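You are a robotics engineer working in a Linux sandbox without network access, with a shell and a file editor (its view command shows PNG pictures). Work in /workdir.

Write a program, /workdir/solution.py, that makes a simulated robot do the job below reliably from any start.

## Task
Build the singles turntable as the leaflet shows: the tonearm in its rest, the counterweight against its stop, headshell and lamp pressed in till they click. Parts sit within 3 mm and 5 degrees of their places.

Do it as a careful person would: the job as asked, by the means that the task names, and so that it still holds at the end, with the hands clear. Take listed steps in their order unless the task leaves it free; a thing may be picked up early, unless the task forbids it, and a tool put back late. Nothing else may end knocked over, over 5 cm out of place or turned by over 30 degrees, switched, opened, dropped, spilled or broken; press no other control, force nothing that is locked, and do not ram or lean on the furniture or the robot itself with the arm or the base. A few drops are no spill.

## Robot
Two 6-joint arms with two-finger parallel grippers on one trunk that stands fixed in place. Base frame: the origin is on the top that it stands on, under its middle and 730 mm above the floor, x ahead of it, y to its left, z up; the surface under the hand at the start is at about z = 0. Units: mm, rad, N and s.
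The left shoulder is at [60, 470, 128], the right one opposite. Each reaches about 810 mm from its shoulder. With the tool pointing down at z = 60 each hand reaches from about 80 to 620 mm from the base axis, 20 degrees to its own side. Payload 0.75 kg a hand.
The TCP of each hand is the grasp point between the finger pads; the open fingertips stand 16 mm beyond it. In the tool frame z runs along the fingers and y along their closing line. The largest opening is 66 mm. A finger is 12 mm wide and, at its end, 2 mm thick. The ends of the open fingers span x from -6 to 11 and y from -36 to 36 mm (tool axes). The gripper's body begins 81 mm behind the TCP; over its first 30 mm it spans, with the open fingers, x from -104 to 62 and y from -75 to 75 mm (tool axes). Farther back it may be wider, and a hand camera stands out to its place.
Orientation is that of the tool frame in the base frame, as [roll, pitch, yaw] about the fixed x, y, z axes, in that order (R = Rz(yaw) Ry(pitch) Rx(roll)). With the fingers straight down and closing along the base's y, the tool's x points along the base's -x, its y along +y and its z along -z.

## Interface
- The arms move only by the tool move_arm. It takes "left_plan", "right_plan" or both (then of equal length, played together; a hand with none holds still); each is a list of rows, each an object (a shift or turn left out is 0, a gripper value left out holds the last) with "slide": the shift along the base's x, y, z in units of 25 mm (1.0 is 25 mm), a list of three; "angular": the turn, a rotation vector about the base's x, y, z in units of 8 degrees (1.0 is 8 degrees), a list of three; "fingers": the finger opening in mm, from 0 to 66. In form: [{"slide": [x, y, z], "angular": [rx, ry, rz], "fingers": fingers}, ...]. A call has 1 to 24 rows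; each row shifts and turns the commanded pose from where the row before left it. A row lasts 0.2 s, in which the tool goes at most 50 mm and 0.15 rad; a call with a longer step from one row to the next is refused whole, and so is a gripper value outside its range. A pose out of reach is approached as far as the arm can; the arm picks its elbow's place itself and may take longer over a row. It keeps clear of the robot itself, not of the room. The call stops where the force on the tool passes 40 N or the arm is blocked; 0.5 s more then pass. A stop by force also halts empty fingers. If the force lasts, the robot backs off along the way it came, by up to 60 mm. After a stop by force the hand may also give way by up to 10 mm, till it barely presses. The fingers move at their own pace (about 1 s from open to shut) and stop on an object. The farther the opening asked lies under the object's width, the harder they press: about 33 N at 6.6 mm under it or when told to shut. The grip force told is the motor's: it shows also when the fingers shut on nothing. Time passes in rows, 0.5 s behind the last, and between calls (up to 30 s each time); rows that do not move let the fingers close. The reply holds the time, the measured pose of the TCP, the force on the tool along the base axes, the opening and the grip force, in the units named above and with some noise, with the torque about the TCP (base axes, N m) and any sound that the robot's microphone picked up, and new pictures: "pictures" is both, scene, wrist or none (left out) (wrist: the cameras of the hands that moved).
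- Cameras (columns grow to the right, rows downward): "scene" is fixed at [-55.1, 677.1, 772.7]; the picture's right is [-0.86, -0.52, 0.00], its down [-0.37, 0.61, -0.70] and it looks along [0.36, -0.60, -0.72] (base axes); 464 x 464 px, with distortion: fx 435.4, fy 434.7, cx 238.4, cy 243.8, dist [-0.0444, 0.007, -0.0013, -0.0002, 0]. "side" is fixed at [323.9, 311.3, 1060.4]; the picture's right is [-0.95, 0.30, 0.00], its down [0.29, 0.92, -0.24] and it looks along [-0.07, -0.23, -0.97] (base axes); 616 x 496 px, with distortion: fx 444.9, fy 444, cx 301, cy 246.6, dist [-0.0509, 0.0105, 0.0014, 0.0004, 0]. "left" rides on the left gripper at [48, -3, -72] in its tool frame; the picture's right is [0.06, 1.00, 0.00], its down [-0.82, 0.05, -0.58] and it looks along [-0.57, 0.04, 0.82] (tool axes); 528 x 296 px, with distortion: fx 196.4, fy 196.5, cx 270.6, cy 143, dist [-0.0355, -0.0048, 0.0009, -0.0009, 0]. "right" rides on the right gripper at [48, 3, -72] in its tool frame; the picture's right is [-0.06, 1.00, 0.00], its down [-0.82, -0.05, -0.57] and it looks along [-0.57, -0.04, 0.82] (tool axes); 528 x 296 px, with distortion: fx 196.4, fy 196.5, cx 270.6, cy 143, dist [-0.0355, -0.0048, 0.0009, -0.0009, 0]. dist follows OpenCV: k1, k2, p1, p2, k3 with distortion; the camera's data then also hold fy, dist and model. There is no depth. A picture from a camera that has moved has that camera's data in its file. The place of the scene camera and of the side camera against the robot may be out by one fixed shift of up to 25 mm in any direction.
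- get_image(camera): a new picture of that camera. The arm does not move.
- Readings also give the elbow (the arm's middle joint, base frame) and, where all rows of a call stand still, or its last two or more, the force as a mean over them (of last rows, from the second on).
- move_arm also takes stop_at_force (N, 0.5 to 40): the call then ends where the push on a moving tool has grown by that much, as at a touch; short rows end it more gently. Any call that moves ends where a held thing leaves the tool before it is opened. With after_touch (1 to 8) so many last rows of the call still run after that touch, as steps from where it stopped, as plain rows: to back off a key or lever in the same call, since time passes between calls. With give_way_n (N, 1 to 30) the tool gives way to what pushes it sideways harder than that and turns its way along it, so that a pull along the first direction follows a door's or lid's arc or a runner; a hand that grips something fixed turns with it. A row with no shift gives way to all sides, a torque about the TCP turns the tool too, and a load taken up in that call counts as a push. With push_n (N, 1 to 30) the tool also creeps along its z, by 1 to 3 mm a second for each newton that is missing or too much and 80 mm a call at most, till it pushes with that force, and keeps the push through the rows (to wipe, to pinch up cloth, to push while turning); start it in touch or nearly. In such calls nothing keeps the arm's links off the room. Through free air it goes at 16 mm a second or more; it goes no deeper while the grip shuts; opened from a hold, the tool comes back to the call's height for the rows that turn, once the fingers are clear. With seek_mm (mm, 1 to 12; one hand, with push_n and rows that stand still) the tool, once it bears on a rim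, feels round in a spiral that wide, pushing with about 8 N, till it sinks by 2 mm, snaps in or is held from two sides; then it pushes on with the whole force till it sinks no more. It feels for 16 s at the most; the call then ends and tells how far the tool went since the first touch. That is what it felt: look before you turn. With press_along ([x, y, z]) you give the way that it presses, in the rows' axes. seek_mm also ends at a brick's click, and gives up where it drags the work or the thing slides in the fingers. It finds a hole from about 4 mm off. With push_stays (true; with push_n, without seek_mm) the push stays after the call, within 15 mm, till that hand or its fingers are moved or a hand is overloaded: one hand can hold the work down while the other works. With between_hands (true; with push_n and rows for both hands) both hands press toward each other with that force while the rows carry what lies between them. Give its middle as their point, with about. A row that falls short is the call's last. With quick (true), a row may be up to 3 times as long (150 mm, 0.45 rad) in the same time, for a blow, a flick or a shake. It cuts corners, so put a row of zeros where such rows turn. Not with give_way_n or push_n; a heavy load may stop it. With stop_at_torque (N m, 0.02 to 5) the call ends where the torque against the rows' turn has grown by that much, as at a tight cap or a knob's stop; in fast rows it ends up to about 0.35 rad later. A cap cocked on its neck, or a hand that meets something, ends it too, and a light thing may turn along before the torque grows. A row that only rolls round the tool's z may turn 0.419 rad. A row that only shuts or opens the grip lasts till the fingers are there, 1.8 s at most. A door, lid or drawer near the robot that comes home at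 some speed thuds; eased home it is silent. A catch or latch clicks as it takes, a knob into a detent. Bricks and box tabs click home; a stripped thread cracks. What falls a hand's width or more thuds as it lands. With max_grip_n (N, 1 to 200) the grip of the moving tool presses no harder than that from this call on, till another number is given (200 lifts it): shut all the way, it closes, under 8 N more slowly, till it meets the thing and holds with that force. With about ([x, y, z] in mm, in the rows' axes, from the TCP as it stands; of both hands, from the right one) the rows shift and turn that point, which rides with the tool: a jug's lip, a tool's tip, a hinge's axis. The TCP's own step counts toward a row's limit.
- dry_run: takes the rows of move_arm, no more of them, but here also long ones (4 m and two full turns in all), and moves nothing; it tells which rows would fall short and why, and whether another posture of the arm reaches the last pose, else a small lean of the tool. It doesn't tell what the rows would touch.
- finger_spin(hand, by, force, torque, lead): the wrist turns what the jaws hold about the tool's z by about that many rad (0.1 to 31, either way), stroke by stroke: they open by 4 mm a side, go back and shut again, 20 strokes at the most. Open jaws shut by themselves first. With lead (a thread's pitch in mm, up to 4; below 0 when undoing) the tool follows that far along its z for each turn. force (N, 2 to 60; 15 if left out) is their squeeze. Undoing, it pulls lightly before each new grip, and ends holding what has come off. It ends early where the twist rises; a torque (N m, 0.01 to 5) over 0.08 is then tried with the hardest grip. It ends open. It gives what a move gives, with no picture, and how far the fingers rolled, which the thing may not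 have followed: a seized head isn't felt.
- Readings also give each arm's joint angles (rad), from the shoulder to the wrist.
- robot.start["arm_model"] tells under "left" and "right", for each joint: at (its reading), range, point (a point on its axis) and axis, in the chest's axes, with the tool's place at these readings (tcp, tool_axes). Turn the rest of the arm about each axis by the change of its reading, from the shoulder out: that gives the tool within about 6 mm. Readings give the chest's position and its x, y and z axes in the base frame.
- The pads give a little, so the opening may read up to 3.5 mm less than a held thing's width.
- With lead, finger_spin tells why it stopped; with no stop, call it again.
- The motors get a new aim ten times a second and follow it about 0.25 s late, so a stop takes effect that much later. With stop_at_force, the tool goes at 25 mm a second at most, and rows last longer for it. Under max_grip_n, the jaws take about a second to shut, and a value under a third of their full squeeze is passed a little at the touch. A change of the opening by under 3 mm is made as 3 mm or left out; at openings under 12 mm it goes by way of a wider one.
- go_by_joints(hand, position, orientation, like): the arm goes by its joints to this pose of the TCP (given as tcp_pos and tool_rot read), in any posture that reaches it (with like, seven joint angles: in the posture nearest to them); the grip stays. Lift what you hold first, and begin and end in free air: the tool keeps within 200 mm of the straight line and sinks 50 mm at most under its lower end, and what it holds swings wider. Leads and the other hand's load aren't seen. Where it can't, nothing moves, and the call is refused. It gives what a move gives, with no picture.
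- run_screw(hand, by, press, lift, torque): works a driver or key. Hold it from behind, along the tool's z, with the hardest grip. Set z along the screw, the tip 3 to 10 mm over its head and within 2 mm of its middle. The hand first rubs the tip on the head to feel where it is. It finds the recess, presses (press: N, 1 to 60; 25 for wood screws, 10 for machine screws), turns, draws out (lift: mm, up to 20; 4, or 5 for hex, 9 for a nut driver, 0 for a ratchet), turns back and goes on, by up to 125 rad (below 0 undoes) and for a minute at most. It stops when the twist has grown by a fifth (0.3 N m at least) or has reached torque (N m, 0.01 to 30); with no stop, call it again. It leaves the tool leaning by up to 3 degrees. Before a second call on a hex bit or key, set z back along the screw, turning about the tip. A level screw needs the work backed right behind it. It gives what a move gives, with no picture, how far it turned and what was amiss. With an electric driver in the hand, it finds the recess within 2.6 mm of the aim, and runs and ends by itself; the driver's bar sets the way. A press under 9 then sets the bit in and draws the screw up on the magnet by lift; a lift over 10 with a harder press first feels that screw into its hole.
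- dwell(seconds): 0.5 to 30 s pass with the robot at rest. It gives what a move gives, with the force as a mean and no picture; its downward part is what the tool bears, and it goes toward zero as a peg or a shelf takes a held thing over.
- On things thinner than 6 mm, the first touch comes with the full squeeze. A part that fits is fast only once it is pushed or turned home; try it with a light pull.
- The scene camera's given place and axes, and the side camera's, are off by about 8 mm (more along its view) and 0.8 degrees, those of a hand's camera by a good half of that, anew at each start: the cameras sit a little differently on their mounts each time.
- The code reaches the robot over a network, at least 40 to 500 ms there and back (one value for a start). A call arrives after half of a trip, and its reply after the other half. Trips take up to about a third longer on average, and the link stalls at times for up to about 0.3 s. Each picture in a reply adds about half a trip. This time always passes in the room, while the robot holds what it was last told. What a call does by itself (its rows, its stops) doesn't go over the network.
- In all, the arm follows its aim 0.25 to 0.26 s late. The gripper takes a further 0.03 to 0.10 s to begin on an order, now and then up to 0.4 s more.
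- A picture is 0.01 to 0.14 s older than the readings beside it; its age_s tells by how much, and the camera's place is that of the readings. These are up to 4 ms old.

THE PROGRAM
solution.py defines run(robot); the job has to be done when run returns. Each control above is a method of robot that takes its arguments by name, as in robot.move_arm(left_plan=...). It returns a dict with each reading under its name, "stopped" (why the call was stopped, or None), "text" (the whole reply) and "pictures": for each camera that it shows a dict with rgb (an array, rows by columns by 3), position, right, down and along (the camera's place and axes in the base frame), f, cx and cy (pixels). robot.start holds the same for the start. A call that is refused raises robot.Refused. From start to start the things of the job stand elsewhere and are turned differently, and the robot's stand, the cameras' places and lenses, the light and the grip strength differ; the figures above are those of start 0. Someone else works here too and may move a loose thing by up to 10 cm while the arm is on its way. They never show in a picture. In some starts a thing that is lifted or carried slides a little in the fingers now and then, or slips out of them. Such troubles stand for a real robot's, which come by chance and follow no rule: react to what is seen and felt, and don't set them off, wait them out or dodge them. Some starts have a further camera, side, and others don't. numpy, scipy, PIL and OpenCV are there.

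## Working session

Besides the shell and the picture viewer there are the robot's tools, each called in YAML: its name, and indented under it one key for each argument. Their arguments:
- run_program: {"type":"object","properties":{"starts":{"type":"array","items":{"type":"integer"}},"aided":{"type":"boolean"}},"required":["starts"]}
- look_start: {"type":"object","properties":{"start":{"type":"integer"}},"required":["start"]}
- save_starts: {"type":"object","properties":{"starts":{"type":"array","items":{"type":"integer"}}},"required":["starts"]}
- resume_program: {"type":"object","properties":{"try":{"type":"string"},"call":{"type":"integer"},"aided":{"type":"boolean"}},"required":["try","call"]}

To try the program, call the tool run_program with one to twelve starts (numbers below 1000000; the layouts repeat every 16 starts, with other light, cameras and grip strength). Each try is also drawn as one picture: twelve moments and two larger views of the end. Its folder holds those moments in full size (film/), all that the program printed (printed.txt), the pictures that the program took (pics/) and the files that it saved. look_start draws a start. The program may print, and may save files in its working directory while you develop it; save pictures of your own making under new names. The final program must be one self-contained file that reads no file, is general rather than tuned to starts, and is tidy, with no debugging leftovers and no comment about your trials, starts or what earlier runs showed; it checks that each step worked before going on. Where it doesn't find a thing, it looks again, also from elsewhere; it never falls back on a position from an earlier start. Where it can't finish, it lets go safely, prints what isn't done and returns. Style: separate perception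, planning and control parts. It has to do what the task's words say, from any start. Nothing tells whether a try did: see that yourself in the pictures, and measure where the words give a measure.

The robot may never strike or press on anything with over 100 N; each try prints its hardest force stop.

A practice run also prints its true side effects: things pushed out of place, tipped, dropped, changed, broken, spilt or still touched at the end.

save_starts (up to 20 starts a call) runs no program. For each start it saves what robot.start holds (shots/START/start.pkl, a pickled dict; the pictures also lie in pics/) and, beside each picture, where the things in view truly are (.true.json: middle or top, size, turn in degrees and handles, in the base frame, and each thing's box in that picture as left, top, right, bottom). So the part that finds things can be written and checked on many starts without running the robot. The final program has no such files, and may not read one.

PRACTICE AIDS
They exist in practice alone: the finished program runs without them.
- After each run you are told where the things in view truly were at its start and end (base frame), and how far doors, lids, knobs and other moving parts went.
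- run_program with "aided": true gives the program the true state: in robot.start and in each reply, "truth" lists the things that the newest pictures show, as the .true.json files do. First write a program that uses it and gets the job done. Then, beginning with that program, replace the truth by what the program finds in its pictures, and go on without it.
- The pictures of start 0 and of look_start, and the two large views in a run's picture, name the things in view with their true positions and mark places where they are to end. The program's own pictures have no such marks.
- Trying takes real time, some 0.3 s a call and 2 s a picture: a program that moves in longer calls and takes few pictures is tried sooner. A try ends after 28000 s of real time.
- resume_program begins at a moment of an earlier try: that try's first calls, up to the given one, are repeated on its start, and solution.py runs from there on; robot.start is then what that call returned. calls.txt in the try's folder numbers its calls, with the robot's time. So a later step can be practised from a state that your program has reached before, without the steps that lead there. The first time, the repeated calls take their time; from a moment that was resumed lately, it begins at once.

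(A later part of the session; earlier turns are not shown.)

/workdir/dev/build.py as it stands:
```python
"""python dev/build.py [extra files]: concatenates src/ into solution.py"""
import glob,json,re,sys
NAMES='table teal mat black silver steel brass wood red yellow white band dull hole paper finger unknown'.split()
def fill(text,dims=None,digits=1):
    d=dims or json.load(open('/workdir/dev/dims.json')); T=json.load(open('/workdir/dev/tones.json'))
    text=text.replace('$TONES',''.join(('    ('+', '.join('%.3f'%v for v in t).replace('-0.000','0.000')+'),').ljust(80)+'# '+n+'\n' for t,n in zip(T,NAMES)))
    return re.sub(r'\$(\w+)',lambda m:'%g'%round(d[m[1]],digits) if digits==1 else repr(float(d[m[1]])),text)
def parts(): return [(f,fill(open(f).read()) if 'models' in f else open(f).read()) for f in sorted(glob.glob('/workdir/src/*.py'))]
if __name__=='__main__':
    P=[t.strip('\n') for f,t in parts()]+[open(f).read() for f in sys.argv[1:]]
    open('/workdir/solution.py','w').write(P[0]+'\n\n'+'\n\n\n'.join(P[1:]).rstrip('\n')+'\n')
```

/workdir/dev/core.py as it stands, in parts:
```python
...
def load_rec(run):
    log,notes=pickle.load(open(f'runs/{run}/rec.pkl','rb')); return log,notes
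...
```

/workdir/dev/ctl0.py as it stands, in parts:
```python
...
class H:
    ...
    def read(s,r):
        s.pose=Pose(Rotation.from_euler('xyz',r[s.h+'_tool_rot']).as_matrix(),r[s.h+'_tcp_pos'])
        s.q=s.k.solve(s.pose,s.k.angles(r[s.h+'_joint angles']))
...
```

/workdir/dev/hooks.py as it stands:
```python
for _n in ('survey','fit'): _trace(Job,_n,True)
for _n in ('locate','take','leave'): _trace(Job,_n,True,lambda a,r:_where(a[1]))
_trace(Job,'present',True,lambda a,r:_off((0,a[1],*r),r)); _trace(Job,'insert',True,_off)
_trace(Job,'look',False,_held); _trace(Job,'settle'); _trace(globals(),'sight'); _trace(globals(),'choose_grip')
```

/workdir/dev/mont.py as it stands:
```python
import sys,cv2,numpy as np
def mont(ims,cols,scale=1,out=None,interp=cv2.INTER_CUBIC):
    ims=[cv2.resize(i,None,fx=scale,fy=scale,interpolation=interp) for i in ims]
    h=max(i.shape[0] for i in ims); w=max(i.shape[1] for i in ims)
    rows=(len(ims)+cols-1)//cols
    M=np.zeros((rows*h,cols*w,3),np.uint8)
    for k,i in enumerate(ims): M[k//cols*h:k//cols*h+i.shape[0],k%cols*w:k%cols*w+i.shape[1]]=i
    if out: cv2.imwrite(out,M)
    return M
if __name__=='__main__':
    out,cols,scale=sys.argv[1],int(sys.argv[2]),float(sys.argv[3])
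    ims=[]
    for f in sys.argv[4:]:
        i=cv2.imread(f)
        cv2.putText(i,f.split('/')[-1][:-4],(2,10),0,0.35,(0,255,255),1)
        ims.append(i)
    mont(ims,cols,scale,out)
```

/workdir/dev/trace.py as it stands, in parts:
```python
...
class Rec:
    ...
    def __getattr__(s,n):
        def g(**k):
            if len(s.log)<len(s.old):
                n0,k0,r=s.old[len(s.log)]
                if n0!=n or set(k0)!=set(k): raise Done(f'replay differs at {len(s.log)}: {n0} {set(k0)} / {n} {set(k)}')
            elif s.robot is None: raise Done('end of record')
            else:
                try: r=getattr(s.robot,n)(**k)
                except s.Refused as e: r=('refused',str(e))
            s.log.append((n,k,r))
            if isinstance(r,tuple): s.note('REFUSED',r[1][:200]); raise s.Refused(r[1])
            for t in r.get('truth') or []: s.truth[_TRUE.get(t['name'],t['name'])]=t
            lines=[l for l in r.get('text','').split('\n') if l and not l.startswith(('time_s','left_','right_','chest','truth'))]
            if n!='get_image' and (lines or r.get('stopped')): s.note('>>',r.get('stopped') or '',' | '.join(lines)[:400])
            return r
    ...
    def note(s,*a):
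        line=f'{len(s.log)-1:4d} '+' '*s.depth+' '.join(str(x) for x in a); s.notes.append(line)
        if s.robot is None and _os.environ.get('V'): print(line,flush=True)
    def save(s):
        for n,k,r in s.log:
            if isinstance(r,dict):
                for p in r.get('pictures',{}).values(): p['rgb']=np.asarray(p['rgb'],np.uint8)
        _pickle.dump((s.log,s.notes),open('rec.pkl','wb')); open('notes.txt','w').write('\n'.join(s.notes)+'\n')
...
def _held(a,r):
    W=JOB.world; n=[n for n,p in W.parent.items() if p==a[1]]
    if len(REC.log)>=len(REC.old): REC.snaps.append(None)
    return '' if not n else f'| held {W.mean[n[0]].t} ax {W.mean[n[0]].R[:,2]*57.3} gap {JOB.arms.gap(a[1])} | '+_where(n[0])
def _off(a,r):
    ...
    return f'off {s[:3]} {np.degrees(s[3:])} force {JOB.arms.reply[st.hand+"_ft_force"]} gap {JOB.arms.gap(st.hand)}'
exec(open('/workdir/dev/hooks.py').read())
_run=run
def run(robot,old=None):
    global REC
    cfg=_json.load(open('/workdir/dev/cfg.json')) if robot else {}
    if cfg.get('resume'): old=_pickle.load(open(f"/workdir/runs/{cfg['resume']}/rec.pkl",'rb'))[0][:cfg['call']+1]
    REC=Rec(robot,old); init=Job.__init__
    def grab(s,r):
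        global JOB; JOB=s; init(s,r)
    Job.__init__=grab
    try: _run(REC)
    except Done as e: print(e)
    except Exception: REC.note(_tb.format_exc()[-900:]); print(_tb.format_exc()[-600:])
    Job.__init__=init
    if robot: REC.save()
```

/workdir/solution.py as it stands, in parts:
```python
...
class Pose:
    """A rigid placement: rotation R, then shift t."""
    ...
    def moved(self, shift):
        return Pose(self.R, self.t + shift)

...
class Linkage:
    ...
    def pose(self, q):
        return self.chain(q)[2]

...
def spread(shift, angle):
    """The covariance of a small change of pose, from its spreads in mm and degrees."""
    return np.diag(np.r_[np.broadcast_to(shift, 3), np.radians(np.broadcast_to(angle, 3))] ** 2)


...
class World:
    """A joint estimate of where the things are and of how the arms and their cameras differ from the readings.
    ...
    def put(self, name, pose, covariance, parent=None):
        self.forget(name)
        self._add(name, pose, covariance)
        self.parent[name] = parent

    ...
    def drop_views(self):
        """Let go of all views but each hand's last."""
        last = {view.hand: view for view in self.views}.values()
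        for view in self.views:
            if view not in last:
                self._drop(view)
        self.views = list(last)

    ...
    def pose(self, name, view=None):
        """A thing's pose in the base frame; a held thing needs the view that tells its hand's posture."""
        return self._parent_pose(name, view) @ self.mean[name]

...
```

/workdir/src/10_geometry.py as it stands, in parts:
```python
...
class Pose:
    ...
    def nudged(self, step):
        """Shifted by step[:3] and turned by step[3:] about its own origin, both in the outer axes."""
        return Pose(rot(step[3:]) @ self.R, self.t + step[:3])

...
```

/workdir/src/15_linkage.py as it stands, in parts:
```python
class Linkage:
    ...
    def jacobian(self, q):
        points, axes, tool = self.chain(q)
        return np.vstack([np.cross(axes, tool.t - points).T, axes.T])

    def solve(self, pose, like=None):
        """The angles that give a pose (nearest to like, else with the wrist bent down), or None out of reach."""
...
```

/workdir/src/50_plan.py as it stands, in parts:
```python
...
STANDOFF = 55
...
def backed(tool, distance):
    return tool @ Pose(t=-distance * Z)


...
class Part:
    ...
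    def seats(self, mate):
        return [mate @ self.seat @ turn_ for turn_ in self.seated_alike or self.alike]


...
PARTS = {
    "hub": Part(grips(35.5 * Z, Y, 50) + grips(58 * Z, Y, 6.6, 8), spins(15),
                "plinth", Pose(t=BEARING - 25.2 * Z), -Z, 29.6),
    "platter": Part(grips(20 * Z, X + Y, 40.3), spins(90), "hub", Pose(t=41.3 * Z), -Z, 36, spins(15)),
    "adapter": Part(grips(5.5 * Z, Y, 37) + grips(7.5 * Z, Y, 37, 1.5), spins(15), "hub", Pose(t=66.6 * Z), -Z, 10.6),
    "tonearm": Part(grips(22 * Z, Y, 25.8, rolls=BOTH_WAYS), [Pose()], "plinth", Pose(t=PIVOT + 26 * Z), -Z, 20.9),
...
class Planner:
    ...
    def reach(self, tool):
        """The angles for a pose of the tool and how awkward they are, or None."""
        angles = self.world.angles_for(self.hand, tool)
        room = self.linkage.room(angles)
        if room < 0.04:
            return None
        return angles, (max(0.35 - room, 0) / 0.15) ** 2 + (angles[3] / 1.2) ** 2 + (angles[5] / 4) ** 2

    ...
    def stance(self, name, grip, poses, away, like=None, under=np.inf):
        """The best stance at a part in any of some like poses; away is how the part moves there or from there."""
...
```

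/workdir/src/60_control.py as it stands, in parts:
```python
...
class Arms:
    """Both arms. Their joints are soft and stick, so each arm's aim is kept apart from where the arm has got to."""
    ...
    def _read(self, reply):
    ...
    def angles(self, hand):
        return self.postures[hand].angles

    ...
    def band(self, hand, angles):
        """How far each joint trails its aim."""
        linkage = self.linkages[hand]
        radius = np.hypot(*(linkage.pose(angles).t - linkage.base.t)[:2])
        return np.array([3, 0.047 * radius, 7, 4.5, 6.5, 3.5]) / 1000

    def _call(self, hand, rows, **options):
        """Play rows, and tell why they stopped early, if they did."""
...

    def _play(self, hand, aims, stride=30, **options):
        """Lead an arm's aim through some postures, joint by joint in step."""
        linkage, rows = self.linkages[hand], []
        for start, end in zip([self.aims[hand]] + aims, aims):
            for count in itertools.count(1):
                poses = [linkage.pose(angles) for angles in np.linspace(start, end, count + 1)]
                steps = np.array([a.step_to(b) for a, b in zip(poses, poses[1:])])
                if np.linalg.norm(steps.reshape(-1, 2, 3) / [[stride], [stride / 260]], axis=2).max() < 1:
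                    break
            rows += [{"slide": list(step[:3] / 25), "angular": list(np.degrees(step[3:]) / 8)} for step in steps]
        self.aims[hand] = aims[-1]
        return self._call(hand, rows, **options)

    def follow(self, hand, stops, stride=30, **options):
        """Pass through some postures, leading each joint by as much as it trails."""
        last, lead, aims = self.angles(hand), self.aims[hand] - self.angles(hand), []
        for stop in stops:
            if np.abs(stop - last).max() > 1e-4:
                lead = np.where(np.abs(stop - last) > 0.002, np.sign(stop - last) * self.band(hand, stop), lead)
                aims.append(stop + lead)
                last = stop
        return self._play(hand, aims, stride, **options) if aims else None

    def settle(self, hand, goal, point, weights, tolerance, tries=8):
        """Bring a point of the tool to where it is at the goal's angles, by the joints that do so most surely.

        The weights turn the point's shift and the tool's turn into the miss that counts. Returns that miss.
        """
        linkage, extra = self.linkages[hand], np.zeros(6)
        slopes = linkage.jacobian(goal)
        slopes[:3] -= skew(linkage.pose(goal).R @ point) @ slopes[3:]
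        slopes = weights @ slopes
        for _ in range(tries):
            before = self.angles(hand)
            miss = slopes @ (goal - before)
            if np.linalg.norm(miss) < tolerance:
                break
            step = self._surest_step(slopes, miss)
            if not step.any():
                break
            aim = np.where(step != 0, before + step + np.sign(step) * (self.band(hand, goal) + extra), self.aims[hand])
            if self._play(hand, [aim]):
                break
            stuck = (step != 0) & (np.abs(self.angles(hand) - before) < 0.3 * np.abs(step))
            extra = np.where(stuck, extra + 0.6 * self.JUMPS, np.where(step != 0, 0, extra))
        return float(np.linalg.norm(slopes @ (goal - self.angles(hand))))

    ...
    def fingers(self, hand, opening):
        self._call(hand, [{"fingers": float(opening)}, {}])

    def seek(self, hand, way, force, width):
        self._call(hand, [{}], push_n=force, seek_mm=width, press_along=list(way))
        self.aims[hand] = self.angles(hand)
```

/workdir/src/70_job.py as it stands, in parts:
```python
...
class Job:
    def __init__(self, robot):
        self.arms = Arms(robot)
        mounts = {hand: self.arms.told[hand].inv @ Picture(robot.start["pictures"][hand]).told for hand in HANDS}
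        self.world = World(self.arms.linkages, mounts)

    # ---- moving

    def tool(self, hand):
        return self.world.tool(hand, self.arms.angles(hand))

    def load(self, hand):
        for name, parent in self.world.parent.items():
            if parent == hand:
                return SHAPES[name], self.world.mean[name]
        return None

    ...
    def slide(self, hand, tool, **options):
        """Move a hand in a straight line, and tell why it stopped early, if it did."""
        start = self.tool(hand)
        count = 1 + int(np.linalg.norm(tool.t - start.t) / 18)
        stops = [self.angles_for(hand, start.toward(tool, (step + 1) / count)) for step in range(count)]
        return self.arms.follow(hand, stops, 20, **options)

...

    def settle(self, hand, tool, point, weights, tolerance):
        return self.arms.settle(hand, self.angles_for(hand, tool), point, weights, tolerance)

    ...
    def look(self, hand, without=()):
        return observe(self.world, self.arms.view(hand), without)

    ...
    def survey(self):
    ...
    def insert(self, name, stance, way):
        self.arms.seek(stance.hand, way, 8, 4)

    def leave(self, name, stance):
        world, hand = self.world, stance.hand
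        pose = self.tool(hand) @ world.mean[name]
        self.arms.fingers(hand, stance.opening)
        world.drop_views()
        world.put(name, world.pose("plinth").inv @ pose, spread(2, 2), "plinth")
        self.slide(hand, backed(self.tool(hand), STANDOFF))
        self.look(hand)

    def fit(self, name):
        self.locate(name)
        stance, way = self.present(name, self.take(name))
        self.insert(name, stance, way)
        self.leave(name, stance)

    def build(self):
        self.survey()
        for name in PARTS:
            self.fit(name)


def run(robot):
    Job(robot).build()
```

```bash
cd /workdir && python - <<'EOF'
s=open('dev/trace.py').read()
s=s.replace("'chest','truth'))]","'chest','truth','left joints','right joints','stopped in'))]").replace("r.get('stopped') or ''","(r.get('stopped') or '').replace('; the commanded pose is now the measured one','').replace('stopped in ','')")
s=s.replace("print(_tb.format_exc()[-600:])","print(_tb.format_exc().strip().split('\\n')[-1])")
open('dev/trace.py','w').write(s)
EOF
grep -v ">>  .* joints allow" runs/012_start4/notes.txt | cut -c1-300 | sed -n '33,60p'
cat > dev/j1.py <<'EOF'
exec(open('dev/core.py').read())
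np.set_printoptions(precision=0,suppress=True,linewidth=200,formatter={'float':lambda x:'%4.0f'%x})
log,_=load_rec(sys.argv[1]); a,b=map(int,sys.argv[2:4])
class R: start=log[0][2]
A=Arms(R); cmd=dict(A.told)
for i,(n,k,r) in enumerate(log[1:],1):
    if n!='move_arm': continue
    h='left' if 'left_plan' in k else 'right'; q0=A.angles(h); L=A.linkages[h]; a0=L.solve(cmd[h],q0)
    for row in k[h+'_plan']: cmd[h]=cmd[h].nudged(np.r_[np.multiply(row.get('slide',[0,0,0]),25),np.radians(np.multiply(row.get('angular',[0,0,0]),8))])
    A._read(r); q=A.angles(h)
    if r['stopped']: cmd[h]=A.told[h]
    aim=L.solve(cmd[h],q); J=L.jacobian(q); J[:3]/=1000
    if a<=i<=b: print(i,h[0],len(k[h+'_plan']),'daim',(aim-a0)*1000,'dq',(q-q0)*1000,'lag',(aim-q)*1000,'tau',J.T@np.r_[r[h+'_ft_force'],r[h+'_ft_torque']]*10,'F',np.array(r[h+'_ft_force']))
EOF
python dev/j1.py 012_start4 23 58
```

```text
  59 fit platter (197s)
  59  locate platter (197s)
  63   =look left leaf80/11  
  65   =look left   
  65   =sight platter [m717 s0.59/830 o0.4] [m705 s0.58/822 o0.4] [m698 s0.55/828 o0.5]  
  65  =locate platter  platter at [338.4 328.2  11.9] tilt 0.1 true-est [-4.4  4.8  0.1] tilt 0 yaw -16.0 
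  65  take platter (218s)
  65   =choose_grip platter <left w40.3 d4 lean0 op58 c0.0>  
  68   =look left leaf78/9 plat60/395  
  70   =look left plat53/596  
  79   =settle left 2.63  7s
  82   =look left plat48/504 | held [ 1.6  0.3 26.6] ax [  0.   -1.  -57.3] gap 39.6 | platter at [331.9 331.7  56. ] tilt 1.1 true-est [-3.9  5.3 -0. ] tilt 0 yaw -14.0 
  82  =take platter <left w40.3 d4 lean0 op58 c0.0> platter at [331.9 331.7  56. ] tilt 1.1 true-est [-3.9  5.3 -0. ] tilt 0 yaw -14.0 
  82  present platter (244s)
  84   =look left plin81/46 boar75/30 tone65/12 weig74/17 hub48/16 plat44/498 | held [ 1.6  0.2 26.5] ax [ -0.   -0.9 -57.3] gap 39.6 | platter at [280.   92.4 126.4] tilt 3.9 true-est [-4.   3.6 -0.4] tilt 4 yaw -56.0 
  86   =look left plin81/47 boar75/31 tone69/10 weig74/17 hub47/18 plat45/492 | held [ 1.7  0.2 26.5] ax [ -0.   -0.9 -57.3] gap 39.6 | platter at [282.   89.8 117.3] tilt 3.4 true-est [-4.   4.2 -0.3] tilt 3 yaw -55.0 
  94   =settle left 0.73  12s
  94  =present platter <left w40.3 d4 lean3 op58 c0.0>  off [ 1.3  0.9 38.5] [-0.3  1.2  2.8] force [1.2, -2.8, -5.6] gap 39.2 
  94  insert platter (267s)
  95   >> stopped in row 1 (left hand): it sank and bears again, or is held from two sides; the commanded pose is now the measured one left joints allow a turn about the tool's z of: [2.967, -2.967] | the left tool went since the first touch: [-0.9, 0.4, -12.4] | stopped in row 1 (left hand): it san
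  95  =insert platter  off [ 1.  -0.4  7.7] [-1.7  0.2  4.1] force [1.5, -2.0, 3.1] gap 39.2 
  95  leave platter (279s)
  98   =look left plin74/111 boar74/43 tone51/34 weig72/17 leaf83/8 hub59/18 plat39/346  
  98  =leave platter  platter at [281.6  91.4  86.9] tilt 0.7 true-est [ -2.6  -0.4 -20.9] tilt 0 yaw -49.0 
  98 fit adapter (284s)
  98  locate adapter (284s)
 101   =look right plin76/146 boar69/45 weig82/22 head74/25 lamp77/56  
 103   =look right plin79/11 boar69/74 tone67/67 weig83/30 head72/43 lamp77/35  
23 l 16 daim [ 928 -533  578  167  160 -650] dq [ 947 -510  542  159  154 -618] lag [ -34  -17   36   24  -26  -42] tau [  -2   -2  -25   -3  -16    0] F [   7   -1    4]
24 r 12 daim [ 690  600 -233   45 -376  118] dq [ 690  577 -205   45 -375  123] lag [   7   21  -21   -8   -3    5] tau [  -2    6   26   -2   17    0] F [  -5   -5   -1]
26 r 19 daim [-159   87  -94  239  154 -2310] dq [-155  113 -118  232  178 -2301] lag [   3   -5    3   -1  -27   -4] tau [   7    9   30   -3   15   -0] F [  -8   -4   -3]
28 r 19 daim [ 180 -246  304 -280 -397 2347] dq [ 173 -238  310 -270 -418 2327] lag [   9  -14   -3  -11   -7   16] tau [  -5   -1  -32   -1  -18    0] F [   9    6    1]
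30 r 3 daim [   0   98   38   -3 -104    1] dq [   1   67   39    0 -106   -4] lag [   8   17   -4  -15   -4   21] tau [   3  -15  -15    1   -1   -0] F [   0    1    4]
32 r 2 daim [   3   46   21   -1  -67    3] dq [  -0   46   18   -0  -65    3] lag [  11   17   -1  -15   -6   21] tau [  -2  -16  -15   -1   -2    0] F [   1    0    4]
33 r 1 daim [   0    0  -15    8   -0   -9] dq [   3    4   -1    1   -3    2] lag [   8   14  -15   -8   -3   10] tau [  -6    7   30   -2   15    0] F [  -5   -6   -0]
34 r 1 daim [  -0   -0   -9  -10   25    9] dq [   2   -0    0   -6    8    6] lag [   6   14  -24  -11   13   13] tau [  -0    8   25    1   11    0] F [  -5   -4   -2]
35 r 1 daim [ -13    0   -1    0   -1   -7] dq [  -7    0   -3   -3    6   -0] lag [  -1   14  -23   -9    7    7] tau [   3    9   24    1   10   -0] F [  -5   -3   -2]
36 r 1 daim [   7    0   -2   -0   -0    5] dq [   0    0   -3   -1   -0    0] lag [   6   14  -21   -8    7   11] tau [   1    8   34    0   16   -0] F [  -7   -6   -1]
37 r 1 daim [   1    0   -2   -0   -0    2] dq [   3    1   -2   -0    3    3] lag [   5   13  -21   -8    4   11] tau [  -1    9   31   -1   14   -0] F [  -6   -5   -2]
38 r 1 daim [  -1    0   -3    0   -0   -3] dq [   1    0   -4    0   -1    0] lag [   3   13  -21   -8    4    7] tau [  -3    4   14   -2    9   -0] F [  -2   -3    0]
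39 r 1 daim [   0   -0    9    0    0    1] dq [   0    0   -0   -0    0    0] lag [   3   13  -12   -8    4    8] tau [  -3   -5  -10   -2   -6   -0] F [   2    1    0]
40 r 1 daim [  -0    0   -2   -0   -0    2] dq [  -0   -0    1    0    1   -0] lag [   3   13  -14   -9    3   11] tau [  -2   -7   -6   -1   -3   -0] F [   0   -0    1]
41 r 2 daim [   0    0    0    0    0    0] dq [  -0   -0    2    0   -2   -0] lag [   4   13  -16   -9    5   11] tau [   0  -15  -19    0   -4    0] F [   2    2    4]
42 r 4 daim [  -0 -100  -67    4  147  -22] dq [  -1  -69  -59    4  142  -18] lag [   4  -18  -24   -9   10    8] tau [  -2   22   16   -2   -1   -0] F [   0   -0   -6]
44 r 16 daim [ 481  767 -1260   59  464 -312] dq [ 481  772 -1234   60  448 -305] lag [   4  -22  -50   -9   25    1] tau [  -6  -13  -45   -2  -43   -0] F [   9   21    1]
46 r 1 daim [  -1   -9   -0   -7  -46    7] dq [  -0  -13   10   -3  -42    4] lag [   4  -18  -60  -13   22    5] tau [  -4    6  -15   -0  -20   -0] F [   5   11   -1]
48 r 1 daim [   0  -16   93   -1   -0   22] dq [  -1  -30   74   -3  -11   15] lag [   5   -4  -41  -11   33   12] tau [  -1  -42  -59    0  -40   -0] F [   7   19    6]
49 r 1 daim [  -0   49    0    0    0  -73] dq [   0    8  -16    2   18  -56] lag [   5   37  -25  -13   15   -4] tau [  -2  -42    2   -0   25    1] F [  -5  -14    8]
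50 r 1 daim [ -10   11  -22   -0    0   26] dq [  -1   16  -29   -0    9   16] lag [  -4   33  -19  -13    5    6] tau [   6  -45    7    2   34   -0] F [  -8  -17    9]
51 r 1 daim [  -0    6  -12   -0    0  -43] dq [  -1   14  -19    0   -1  -37] lag [  -3   24  -11  -13    7    0] tau [   8  -33    1    3   20    0] F [  -5  -10    6]
52 r 2 daim [   0  -57    2   -0   -0   44] dq [  -1    1   16    1  -15   37] lag [  -2  -34  -26  -14   21    7] tau [   8   21  -13    4  -29    0] F [   3   13   -5]
53 r 1 daim [   0  -12    0   -0   -0   11] dq [  -4  -13    1    1    9    9] lag [   1  -32  -27  -15   13    9] tau [  -4    2  -21   -0  -26    0] F [   5   11   -1]
54 r 2 daim [   5   64    8    0    0  -32] dq [   3   -6   14   -1  -12  -28] lag [   4   38  -34  -14   25    5] tau [   3  -53  -38    1  -12   -0] F [   1    4    9]
55 r 1 daim [   0   -0   16    0   -0   17] dq [  -0    5   14    3  -12   12] lag [   5   32  -32  -18   37   11] tau [   5  -82  -76    3  -37   -0] F [   5   16   13]
56 r 1 daim [  -3   -1   -5   13  -18   -6] dq [   2   31  -36   -4   19    5] lag [   0   -0    0    0    0    0] tau [   5    7    6    2    2    0] F [  -1   -1   -1]
57 r 2 daim [   0    0    0    0    0    0] dq [  -0   -0    1    0   -0   -0] lag [   0    0   -1   -0    0    0] tau [   2    9    9    1    4    0] F [  -2   -3   -2]
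58 r 5 daim [  -2  -61 -126    0  159    1] dq [   1  -18 -156   -1  173    6] lag [  -3  -43   29    1  -14   -5] tau [  -6   27   19   -3    6   -0] F [  -0   -4   -5]
```

```bash
cd /workdir && python - <<'EOF'
import json
d=json.load(open('dev/dims.json')); d['Pb0']=10.2; json.dump(d,open('dev/dims.json','w'))
s=open('src/50_plan.py').read()
s=s.replace('BEARING - 25.2 * Z), -Z, 29.6)','BEARING - 23.6 * Z), -Z, 28)').replace('Pose(t=41.3 * Z), -Z, 36,','Pose(t=31.1 * Z), -Z, 36,').replace('Pose(t=66.6 * Z), -Z, 10.6)','Pose(t=56.4 * Z), -Z, 20.8)')
s=s.replace("        return angles, (max(0.35 - room, 0) / 0.15) ** 2 + (angles[3] / 1.2) ** 2 + (angles[5] / 4) ** 2",
"""        stretch = max(1.1 - angles[2] + self.linkage.crank, 0)
        return angles, (max(0.35 - room, 0) / 0.15) ** 2 + (stretch / 0.4) ** 2 + (angles[3] / 1.2) ** 2 + (angles[5] / 4) ** 2""")
open('src/50_plan.py','w').write(s)
s=open('src/60_control.py').read()
s=s.replace("0.047 * radius","0.05 * radius")
s=s.replace('''        self.aims[hand] = aims[-1]
        return self._call(hand, rows, **options)
''','''        before, self.aims[hand] = self.angles(hand), aims[-1]
        stopped = self._call(hand, rows, **options)
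        if not stopped:
            self._anchor(hand, before, ways)
        return stopped

    def _anchor(self, hand, before, ways):
        """Correct what is thought of the aim: a joint that slid trails it by its band, and no joint by more."""
        angles = self.angles(hand)
        band, slid = self.band(hand, angles), (ways != 0) & (np.abs(angles - before) > 0.004)
        middle, width = np.where(slid, ways * band, 0), np.where(slid, 0.7 * self.JUMPS, band)
        self.aims[hand] = angles + np.clip(self.aims[hand] - angles, middle - width, middle + width)
''').replace("def _play(self, hand, aims, stride=30, **options):","def _play(self, hand, aims, ways, stride=30, **options):").replace('''through some postures, joint by joint in step."""''','''through some postures, joint by joint in step; ways tells how each joint moves last."""''')
old=s[s.index("        last, lead, aims = "):s.index("    def settle(")]
new='''        last, lead, ways, aims = self.angles(hand), self.aims[hand] - self.angles(hand), np.zeros(6), []
        for stop in stops:
            moving = np.abs(stop - last) > 0.002
            if moving.any():
                ways = np.where(moving, np.sign(stop - last), ways)
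                aims.append(stop + np.where(ways != 0, ways * self.band(hand, stop), lead))
                last = np.where(moving, stop, last)
        return self._play(hand, aims, ways, stride, **options) if aims else None

'''
s=s.replace(old,new).replace("self._play(hand, [aim]):","self._play(hand, [aim], np.sign(step)):")
open('src/60_control.py','w').write(s)

s=open('src/70_job.py').read()
s=s.replace('''        self.arms.seek(stance.hand, way, 8, 4)
''','''        hand, part = stance.hand, PARTS[name]
        self.arms.seek(hand, way, 14 if part.clicks else 8, 4)
        left = (stance.tool.t - self.tool(hand).t) @ way
        if 2 < left < part.depth - 3:
            self.slide(hand, self.tool(hand).moved(left * way), stop_at_force=22)
''')
old=s[s.index("        pose = self.tool(hand) @ world.mean[name]\n        self.arms.fingers"):s.index("    def fit(self")]
new='''        pose = self.tool(hand) @ world.mean[name]
        seat = min(PARTS[name].seats(world.pose(PARTS[name].mate)), key=lambda seat: np.linalg.norm(seat.R - pose.R))
        self.arms.fingers(hand, stance.opening)
        world.drop_views()
        world.put(name, world.pose("plinth").inv @ seat, spread(1.5, (1, 1, 5)), "plinth")
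        self.slide(hand, backed(self.tool(hand), STANDOFF))
        self.look(hand)
        self.seated.append(name)

'''
s=s.replace(old,new).replace('''        self.world = World(self.arms.linkages, mounts)
''','''        self.world = World(self.arms.linkages, mounts)
        self.seated = []
''').replace('''        self.survey()
        for name in PARTS:
            self.fit(name)
''','''        if not self.world.parent:
            self.survey()
        for name in PARTS:
            if name not in self.seated:
                self.fit(name)
''')
open('src/70_job.py','w').write(s)

s=open('dev/trace.py').read()
s=s.replace("exec(open('/workdir/dev/hooks.py').read())",'''import io as _io
class _P(_pickle.Pickler):
    def persistent_id(s,o): return o.__name__ if isinstance(o,type) and globals().get(o.__name__) is o and o.__module__==Pose.__module__ else 'REC' if o is REC else None
class _U(_pickle.Unpickler):
    def persistent_load(s,n): return globals()[n]
def snap(extra=None):
    if REC.robot is None: return
    for v in JOB.world.views: vars(v.picture).pop('all_rays',None)
    with open(f'snap{len(REC.log)-1}.pkl','wb') as f: _P(f).dump((vars(JOB),extra))
def _snapping(owner,name):
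    f=getattr(owner,name)
    def g(*a,**k): snap((name,a[1:])); return f(*a,**k)
    setattr(owner,name,g)
exec(open('/workdir/dev/hooks.py').read())''')
old=s[s.index("def run(robot,old=None):"):]
new='''def run(robot,old=None,cfg=None):
    global REC
    cfg=cfg or (_json.load(open('/workdir/dev/cfg.json')) if robot else {})
    REC=Rec(robot,old); init=Job.__init__
    def grab(s,r):
        global JOB; JOB=s
        if not cfg.get('resume'): return init(s,r)
        state,extra=_U(open(f"/workdir/runs/{cfg['resume']}/snap{cfg['call']}.pkl",'rb')).load(); vars(s).update(state)
        REC.log+=[('skipped',{},{})]*cfg['call']
        if cfg.get('exec'): exec(open('/workdir/dev/'+cfg['exec']).read(),globals()); experiment(s,*extra[1])
    Job.__init__=grab
    try: _run(REC)
    except Done as e: print(e)
    except Exception: REC.note(_tb.format_exc()[-900:]); print(_tb.format_exc().strip().split('\\n')[-1])
    Job.__init__=init
    if robot: REC.save()
'''
s=s.replace(old,new).replace("    if len(REC.log)>=len(REC.old): REC.snaps.append(None)\n","")
open('dev/trace.py','w').write(s)
open('dev/hooks.py','a').write("for _n in ('fit','insert'): _snapping(Job,_n)\n")
EOF
python dev/build.py dev/trace.py && python -c "import ast;ast.parse(open('solution.py').read())"
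```

```text
(no output)
```

run_program:
  starts: [4]
  aided: true

```text
start 4: the program ran to its end; ended at 427 s after 196 calls; force stops 0; side effects: none; picture: runs/013_start4/film.png
truly, at the start (base frame, mm): spoked platter middle [334.0, 333.0, 12.0], turned -16.0 degrees; spindle hub middle [358.0, -218.0, 55.0], turned 4.0 degrees; tonearm middle [341.0, -366.0, 45.0], turned -98.0 degrees; centre adapter middle [216.0, -185.0, 17.0], turned -43.0 degrees; counterweight middle [402.0, -305.0, 32.0], turned -98.0 degrees; headshell middle [262.0, -285.0, 35.0], turned -98.0 degrees; stylus lamp middle [291.0, -246.0, 24.0], turned -144.0 degrees; turntable plinth middle [275.0, 50.0, 54.0], turned -90.0 degrees; parts board middle [334.0, -290.0, 31.0], turned -98.0 degrees; turntable leaflet middle [615.0, 52.0, 133.0], turned -91.0 degrees
truly, at the end (base frame, mm): spoked platter middle [277.0, 87.0, 66.0], turned -72.0 degrees; spindle hub middle [277.0, 87.0, 61.0], turned -1.0 degrees; tonearm middle [300.0, -58.0, 91.0], turned -92.0 degrees; centre adapter middle [253.0, 140.0, 62.0], turned -176.0 degrees; counterweight middle [369.0, -61.0, 101.0], turned -92.0 degrees; headshell middle [196.0, -55.0, 97.0], turned -92.0 degrees; stylus lamp middle [291.0, -246.0, 24.0], turned -145.0 degrees; parts board middle [333.0, -290.0, 31.0], turned -98.0 degrees; turntable plinth middle [271.0, 47.0, 54.0], turned -92.0 degrees; turntable leaflet middle [615.0, 52.0, 133.0], turned -91.0 degrees
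<run_path>.Unable: the lamp lies where no hand can take it
```

```bash
cd /workdir && cat runs/013_start4/notes.txt | grep -v "=look.*[0-9]  $\|=sight\| locate \| take \| present \| insert \| leave " | cut -c1-220 | sed 's/=look .*| held/held/' | head -90
```

```text
   0 survey  (0s)
  22 fit hub (83s)
  27  =locate hub  hub at [ 360.  -222.4   55.4] tilt 0.0 true-est [-2.   4.4 -0.4] tilt 0 yaw 4.0 
  27   =choose_grip hub <right w50 d11 lean20 op66 c0.8>  
  32   =settle right 0.88  
  35   held [13.5  1.1 42.6] ax [-20.1  -2.3 -53.6] gap 48.6 | hub at [ 360.3 -226.7   99.3] tilt 1.7 true-est [-2.3  4.7 -0.3] tilt 2 yaw 4.0 
  35  =take hub <right w50 d11 lean20 op66 c0.8> hub at [ 360.3 -226.7   99.3] tilt 1.7 true-est [-2.3  4.7 -0.3] tilt 2 yaw 4.0 
  37   held [13.7  1.2 42.5] ax [-20.2  -2.4 -53.6] gap 48.6 | hub at [282.6  88.7  91.2] tilt 1.0 true-est [-3.6  2.3 -1.2] tilt 1 yaw 49.0 
  39   held [13.7  1.3 42.5] ax [-20.3  -2.5 -53.5] gap 48.6 | hub at [284.7  87.9  97.7] tilt 0.5 true-est [-3.7  2.1 -0.7] tilt 1 yaw 48.0 
  47   =settle right 1.56  11s
  47  =present hub <right w50 d11 lean21 op66 c1.1>  off [-0.2 -1.2 27.3] [-0.5  0.3 -0.5] force [-4.1, -9.8, 1.8] gap 48.6 
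  48   >>  the right tool went since the first touch: [-1.1, -0.5, -0.1]
  48  =insert hub  off [0.9 1.6 0.6] [ 1.  -1.5 -1.1] force [1.8, -15.5, 7.5] gap 48.6 
  51  =leave hub  hub at [284.1  87.1  61.9] tilt 0.2 true-est [-4.1  2.9 -0.9] tilt 0 yaw 4.0 
  51 fit platter (198s)
  57  =locate platter  platter at [338.1 329.7  12.1] tilt 0.1 true-est [-4.1  3.3 -0.1] tilt 0 yaw -16.0 
  57   =choose_grip platter <left w40.3 d11 lean0 op58 c0.0>  
  67   =settle left 1.43  
  70   held [-0.5  0.4 31.4] ax [  1.1  -0.8 -57.3] gap 39.6 | platter at [335.1 330.2  53.6] tilt 1.1 true-est [-4.1  3.8  0.4] tilt 0 yaw -16.0 
  70  =take platter <left w40.3 d11 lean0 op58 c0.0> platter at [335.1 330.2  53.6] tilt 1.1 true-est [-4.1  3.8  0.4] tilt 0 yaw -16.0 
  72   held [-0.5  0.4 31.4] ax [  1.1  -0.8 -57.3] gap 39.6 | platter at [282.9  88.7 109.3] tilt 1.4 true-est [-4.9  3.3 -0.3] tilt 2 yaw -63.0 
  74   held [-0.5  0.4 31.4] ax [  1.2  -0.8 -57.3] gap 39.6 | platter at [287.3  84.8 109. ] tilt 1.1 true-est [-4.3  3.2 -0. ] tilt 1 yaw -63.0 
  77   =settle left 0.66  5s
  77  =present platter <left w40.3 d11 lean1 op58 c0.0>  off [ 0.3 -0.2 39.1] [-0.1 -0.6 -4.2] force [5.4, -8.8, -3.1] gap 39.6 
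  78   >>  the left tool went since the first touch: [0.1, 1.7, -0.7]
  78  =insert platter  off [ 0.7  0.6 -1.7] [-3.  -1.6 -4.3] force [-2.5, -10.2, 3.9] gap 39.6 
  81  =leave platter  platter at [283.9  86.3  66.3] tilt 0.3 true-est [-3.9  3.7 -0.3] tilt 0 yaw -80.0 
  81 fit adapter (317s)
  86  =locate adapter  adapter at [ 218.  -189.1   18.2] tilt 36.1 true-est [-2.   4.1 -1.2] tilt 38 yaw -43.0 
  86   =choose_grip adapter <right w37 d13 lean16 op55 c0.8>  12s
  93   =settle right 0.85  
  96   held [ 4.7 -0.1 18.6] ax [-19.2   0.2 -54. ] gap 36.4 | adapter at [ 218.2 -191.3   63.7] tilt 35.9 true-est [-2.2  3.3 -1.7] tilt 38 yaw -41.0 
  96  =take adapter <right w37 d13 lean16 op55 c0.8> adapter at [ 218.2 -191.3   63.7] tilt 35.9 true-est [-2.2  3.3 -1.7] tilt 38 yaw -41.0 
  98   held [ 4.8 -0.  18.5] ax [-19.1   0.2 -54. ] gap 36.4 | adapter at [284.2  87.7 100.3] tilt 3.2 true-est [-3.2  5.3 -2.3] tilt 5 yaw -148.0 
 100   held [ 4.9 -0.  18.4] ax [-19.1   0.2 -54. ] gap 36.4 | adapter at [286.4  88.9 124.2] tilt 0.8 true-est [-3.4  4.1 -2.2] tilt 1 yaw -148.0 
 108   =settle right 4.21  14s
 108  =present adapter <right w37 d13 lean19 op55 c1.6>  off [ 2.1  2.9 30.7] [ 0.8 -0.7  1.9] force [-0.4, -2.2, -5.9] gap 36.4 
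 109   >> row 1 (right hand): it sank and bears again, or is held from two sides the right tool went since the first touch: [2.3, 7.1, -13.1]
 110  =insert adapter  off [ 7.3 17.1  8.1] [ 5.3 -3.2  2.2] force [4.8, 12.6, 17.7] gap 35.6 
 113   =look right plin82/30 hub41/37 plat38/364 adap9/61!  
 113  =leave adapter  adapter at [284.2  86.6  86.9] tilt 0.2 true-est [-30.2  55.4 -23.9] tilt 121 yaw -173.0 
 113 fit tonearm (439s)
 117  =locate tonearm  tonearm at [ 341.1 -371.7   44.7] tilt 1.1 true-est [-0.1  5.7  0.3] tilt 90 yaw -98.0 
 117   =choose_grip tonearm <right w25.8 d4 lean0 op44 c0.0>  
 123   =settle right 1.10  
 126   held [ 1.8  0.  22.8] ax [  0.1   0.1 -57.3] gap 25.2 | tonearm at [ 341.1 -371.5   88.2] tilt 0.6 true-est [-0.1  4.5 -0.2] tilt 90 yaw -98.0 
 126  =take tonearm <right w25.8 d4 lean0 op44 c0.0> tonearm at [ 341.1 -371.5   88.2] tilt 0.6 true-est [-0.1  4.5 -0.2] tilt 90 yaw -98.0 
 128   held [ 1.6 -0.  23.2] ax [  0.4  -0.1 -57.3] gap 24.8 | tonearm at [312.  -58.7 115.7] tilt 1.1 true-est [-3.   5.7 -3.7] tilt 93 yaw -92.
 130   held [ 1.5 -0.  23.5] ax [  0.5  -0.3 -57.3] gap 24.8 | tonearm at [311.6 -55.7 118.1] tilt 1.1 true-est [-2.6  4.7 -2.1] tilt 94 yaw -92
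 133   =settle right 0.73  5s
 133  =present tonearm <right w25.8 d4 lean1 op44 c0.1>  off [-0.7  0.2 22.9] [ 0.2 -0.3  0.1] force [6.2, 8.4, -1.3] gap 24.8 
 134   >>  the right tool went since the first touch: [-0.4, -0.4, -1.4]
 134  =insert tonearm  off [0.5 0.6 0.9] [ 2.7 -3.  -0.2] force [14.3, 6.2, 8.6] gap 25.2 
 137  =leave tonearm  tonearm at [309.6 -58.5  91.6] tilt 0.4 true-est [-2.6  3.5 -0.6] tilt 90 yaw -90.0 
 137 fit weight (553s)
 141  =locate weight  weight at [ 403.7 -310.3   32.9] tilt 91.9 true-est [-1.7  4.3 -0.9] tilt 90 yaw -98.0 
 141   =choose_grip weight <right w31.5 d4 lean0 op50 c0.0>  
 151   =settle right 0.72  
 154   held [2.  0.  4.2] ax [57.3  0.1 -0.7] gap 30.2 | weight at [ 403.4 -311.    76.9] tilt 88.4 true-est [-2.4  5.  -0.9] tilt 90 yaw -98.0 
 154  =take weight <right w31.5 d4 lean0 op50 c0.0> weight at [ 403.4 -311.    76.9] tilt 88.4 true-est [-2.4  5.  -0.9] tilt 90 yaw -98.0 
 156   held [2.  0.  4.1] ax [57.3  0.2 -0.6] gap 30.2 | weight at [422.7 -60.7  86.2] tilt 89.2 true-est [-2.7  4.7 -0.2] tilt 91 yaw -90.0 
 158   held [2.  0.  4.1] ax [57.3  0.2 -0.5] gap 30.2 | weight at [411.9 -56.  106.4] tilt 90.6 true-est [-2.9  4.  -0.4] tilt 92 yaw -90.0 
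 163   =settle right 0.77  8s
 163  =present weight <right w31.5 d4 lean0 op50 c0.4>  off [32.3  0.4 -0.4] [ 0.8 -0.2 -0.1] force [1.2, 2.8, -2.7] gap 30.2 
 164   >> row 1 (right hand): it sank and bears again, or is held from two sides the right tool went since the first touch: [-8.0, -5.6, 0.2]
 164  =insert weight  off [-6.7 -5.7  0.8] [ 3.6 -2.9 -1.8] force [0.6, 2.7, -1.1] gap 29.5 
 167  =leave weight  weight at [375.2 -63.3 101.1] tilt 89.2 true-est [-5.2  2.3 -1.1] tilt 88 yaw -92.0 
 167 fit headshell (656s)
 171  =locate headshell  headshell at [ 262.7 -288.3   35.7] tilt 1.4 true-est [-0.7  3.3 -0.7] tilt 90 yaw -98.0 
 171   =choose_grip headshell <right w18.8 d8 lean0 op37 c0.0>  
 177   =settle right 0.81  
 180   held [-26.8  -0.1   4.1] ax [ -0.1   0.1 -57.3] gap 15.8 | headshell at [ 259.5 -291.7   78.7] tilt 0.7 true-est [-1.5  3.7 -0.7] tilt 90 yaw -99.0 
 180  =take headshell <right w18.8 d8 lean0 op37 c0.0> headshell at [ 259.5 -291.7   78.7] tilt 0.7 true-est [-1.5  3.7 -0.7] tilt 90 yaw -99.0 
 182   held [-26.8  -0.2   4.1] ax [ -0.1   0.  -57.3] gap 15.8 | headshell at [183.3 -53.2  94.5] tilt 0.4 true-est [-5.3  1.2 -1.5] tilt 90 yaw -90.0 
 184   held [-26.8  -0.2   4.1] ax [  0.   -0.  -57.3] gap 15.8 | headshell at [190.4 -58.  101.6] tilt 0.9 true-est [-5.4  1.  -0.6] tilt 89 yaw 
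 187   =settle right 0.80  5s
 187  =present headshell <right w18.8 d8 lean1 op37 c0.1>  off [-12.7   0.1   0.3] [ 0.6 -0.8 -0.1] force [3.7, 8.6, -0.1] gap 15.8 
 188   >> row 1 (right hand): it sank and bears again, or is held from two sides the right tool went since the first touch: [1.1, 0.1, -0.9] | heard: snap
 189  =insert headshell  off [-2.6 -1.1  1.5] [1.5 1.  1.4] force [-6.6, -6.2, 2.9] gap 15.8 
 192  =leave headshell  headshell at [204.8 -56.  101.3] tilt 1.1 true-est [-8.8  1.  -4.3] tilt 90 yaw -92.0 
 192 fit lamp (731s)
 196  =locate lamp  lamp at [ 292.7 -249.3   24.9] tilt 90.9 true-est [-1.7  3.3 -0.9] tilt 90 yaw -145.0 
 196   =choose_grip lamp   15s
 196 Traceback (most recent call last):
  File "solution.py", line 1965, in run
    try: _run(REC)
         ~~~~^^^^^
  File "solution.py", line 1867, in run
    Job(robot).build()
    ~~~~~~~~~~~~~~~~^^
```

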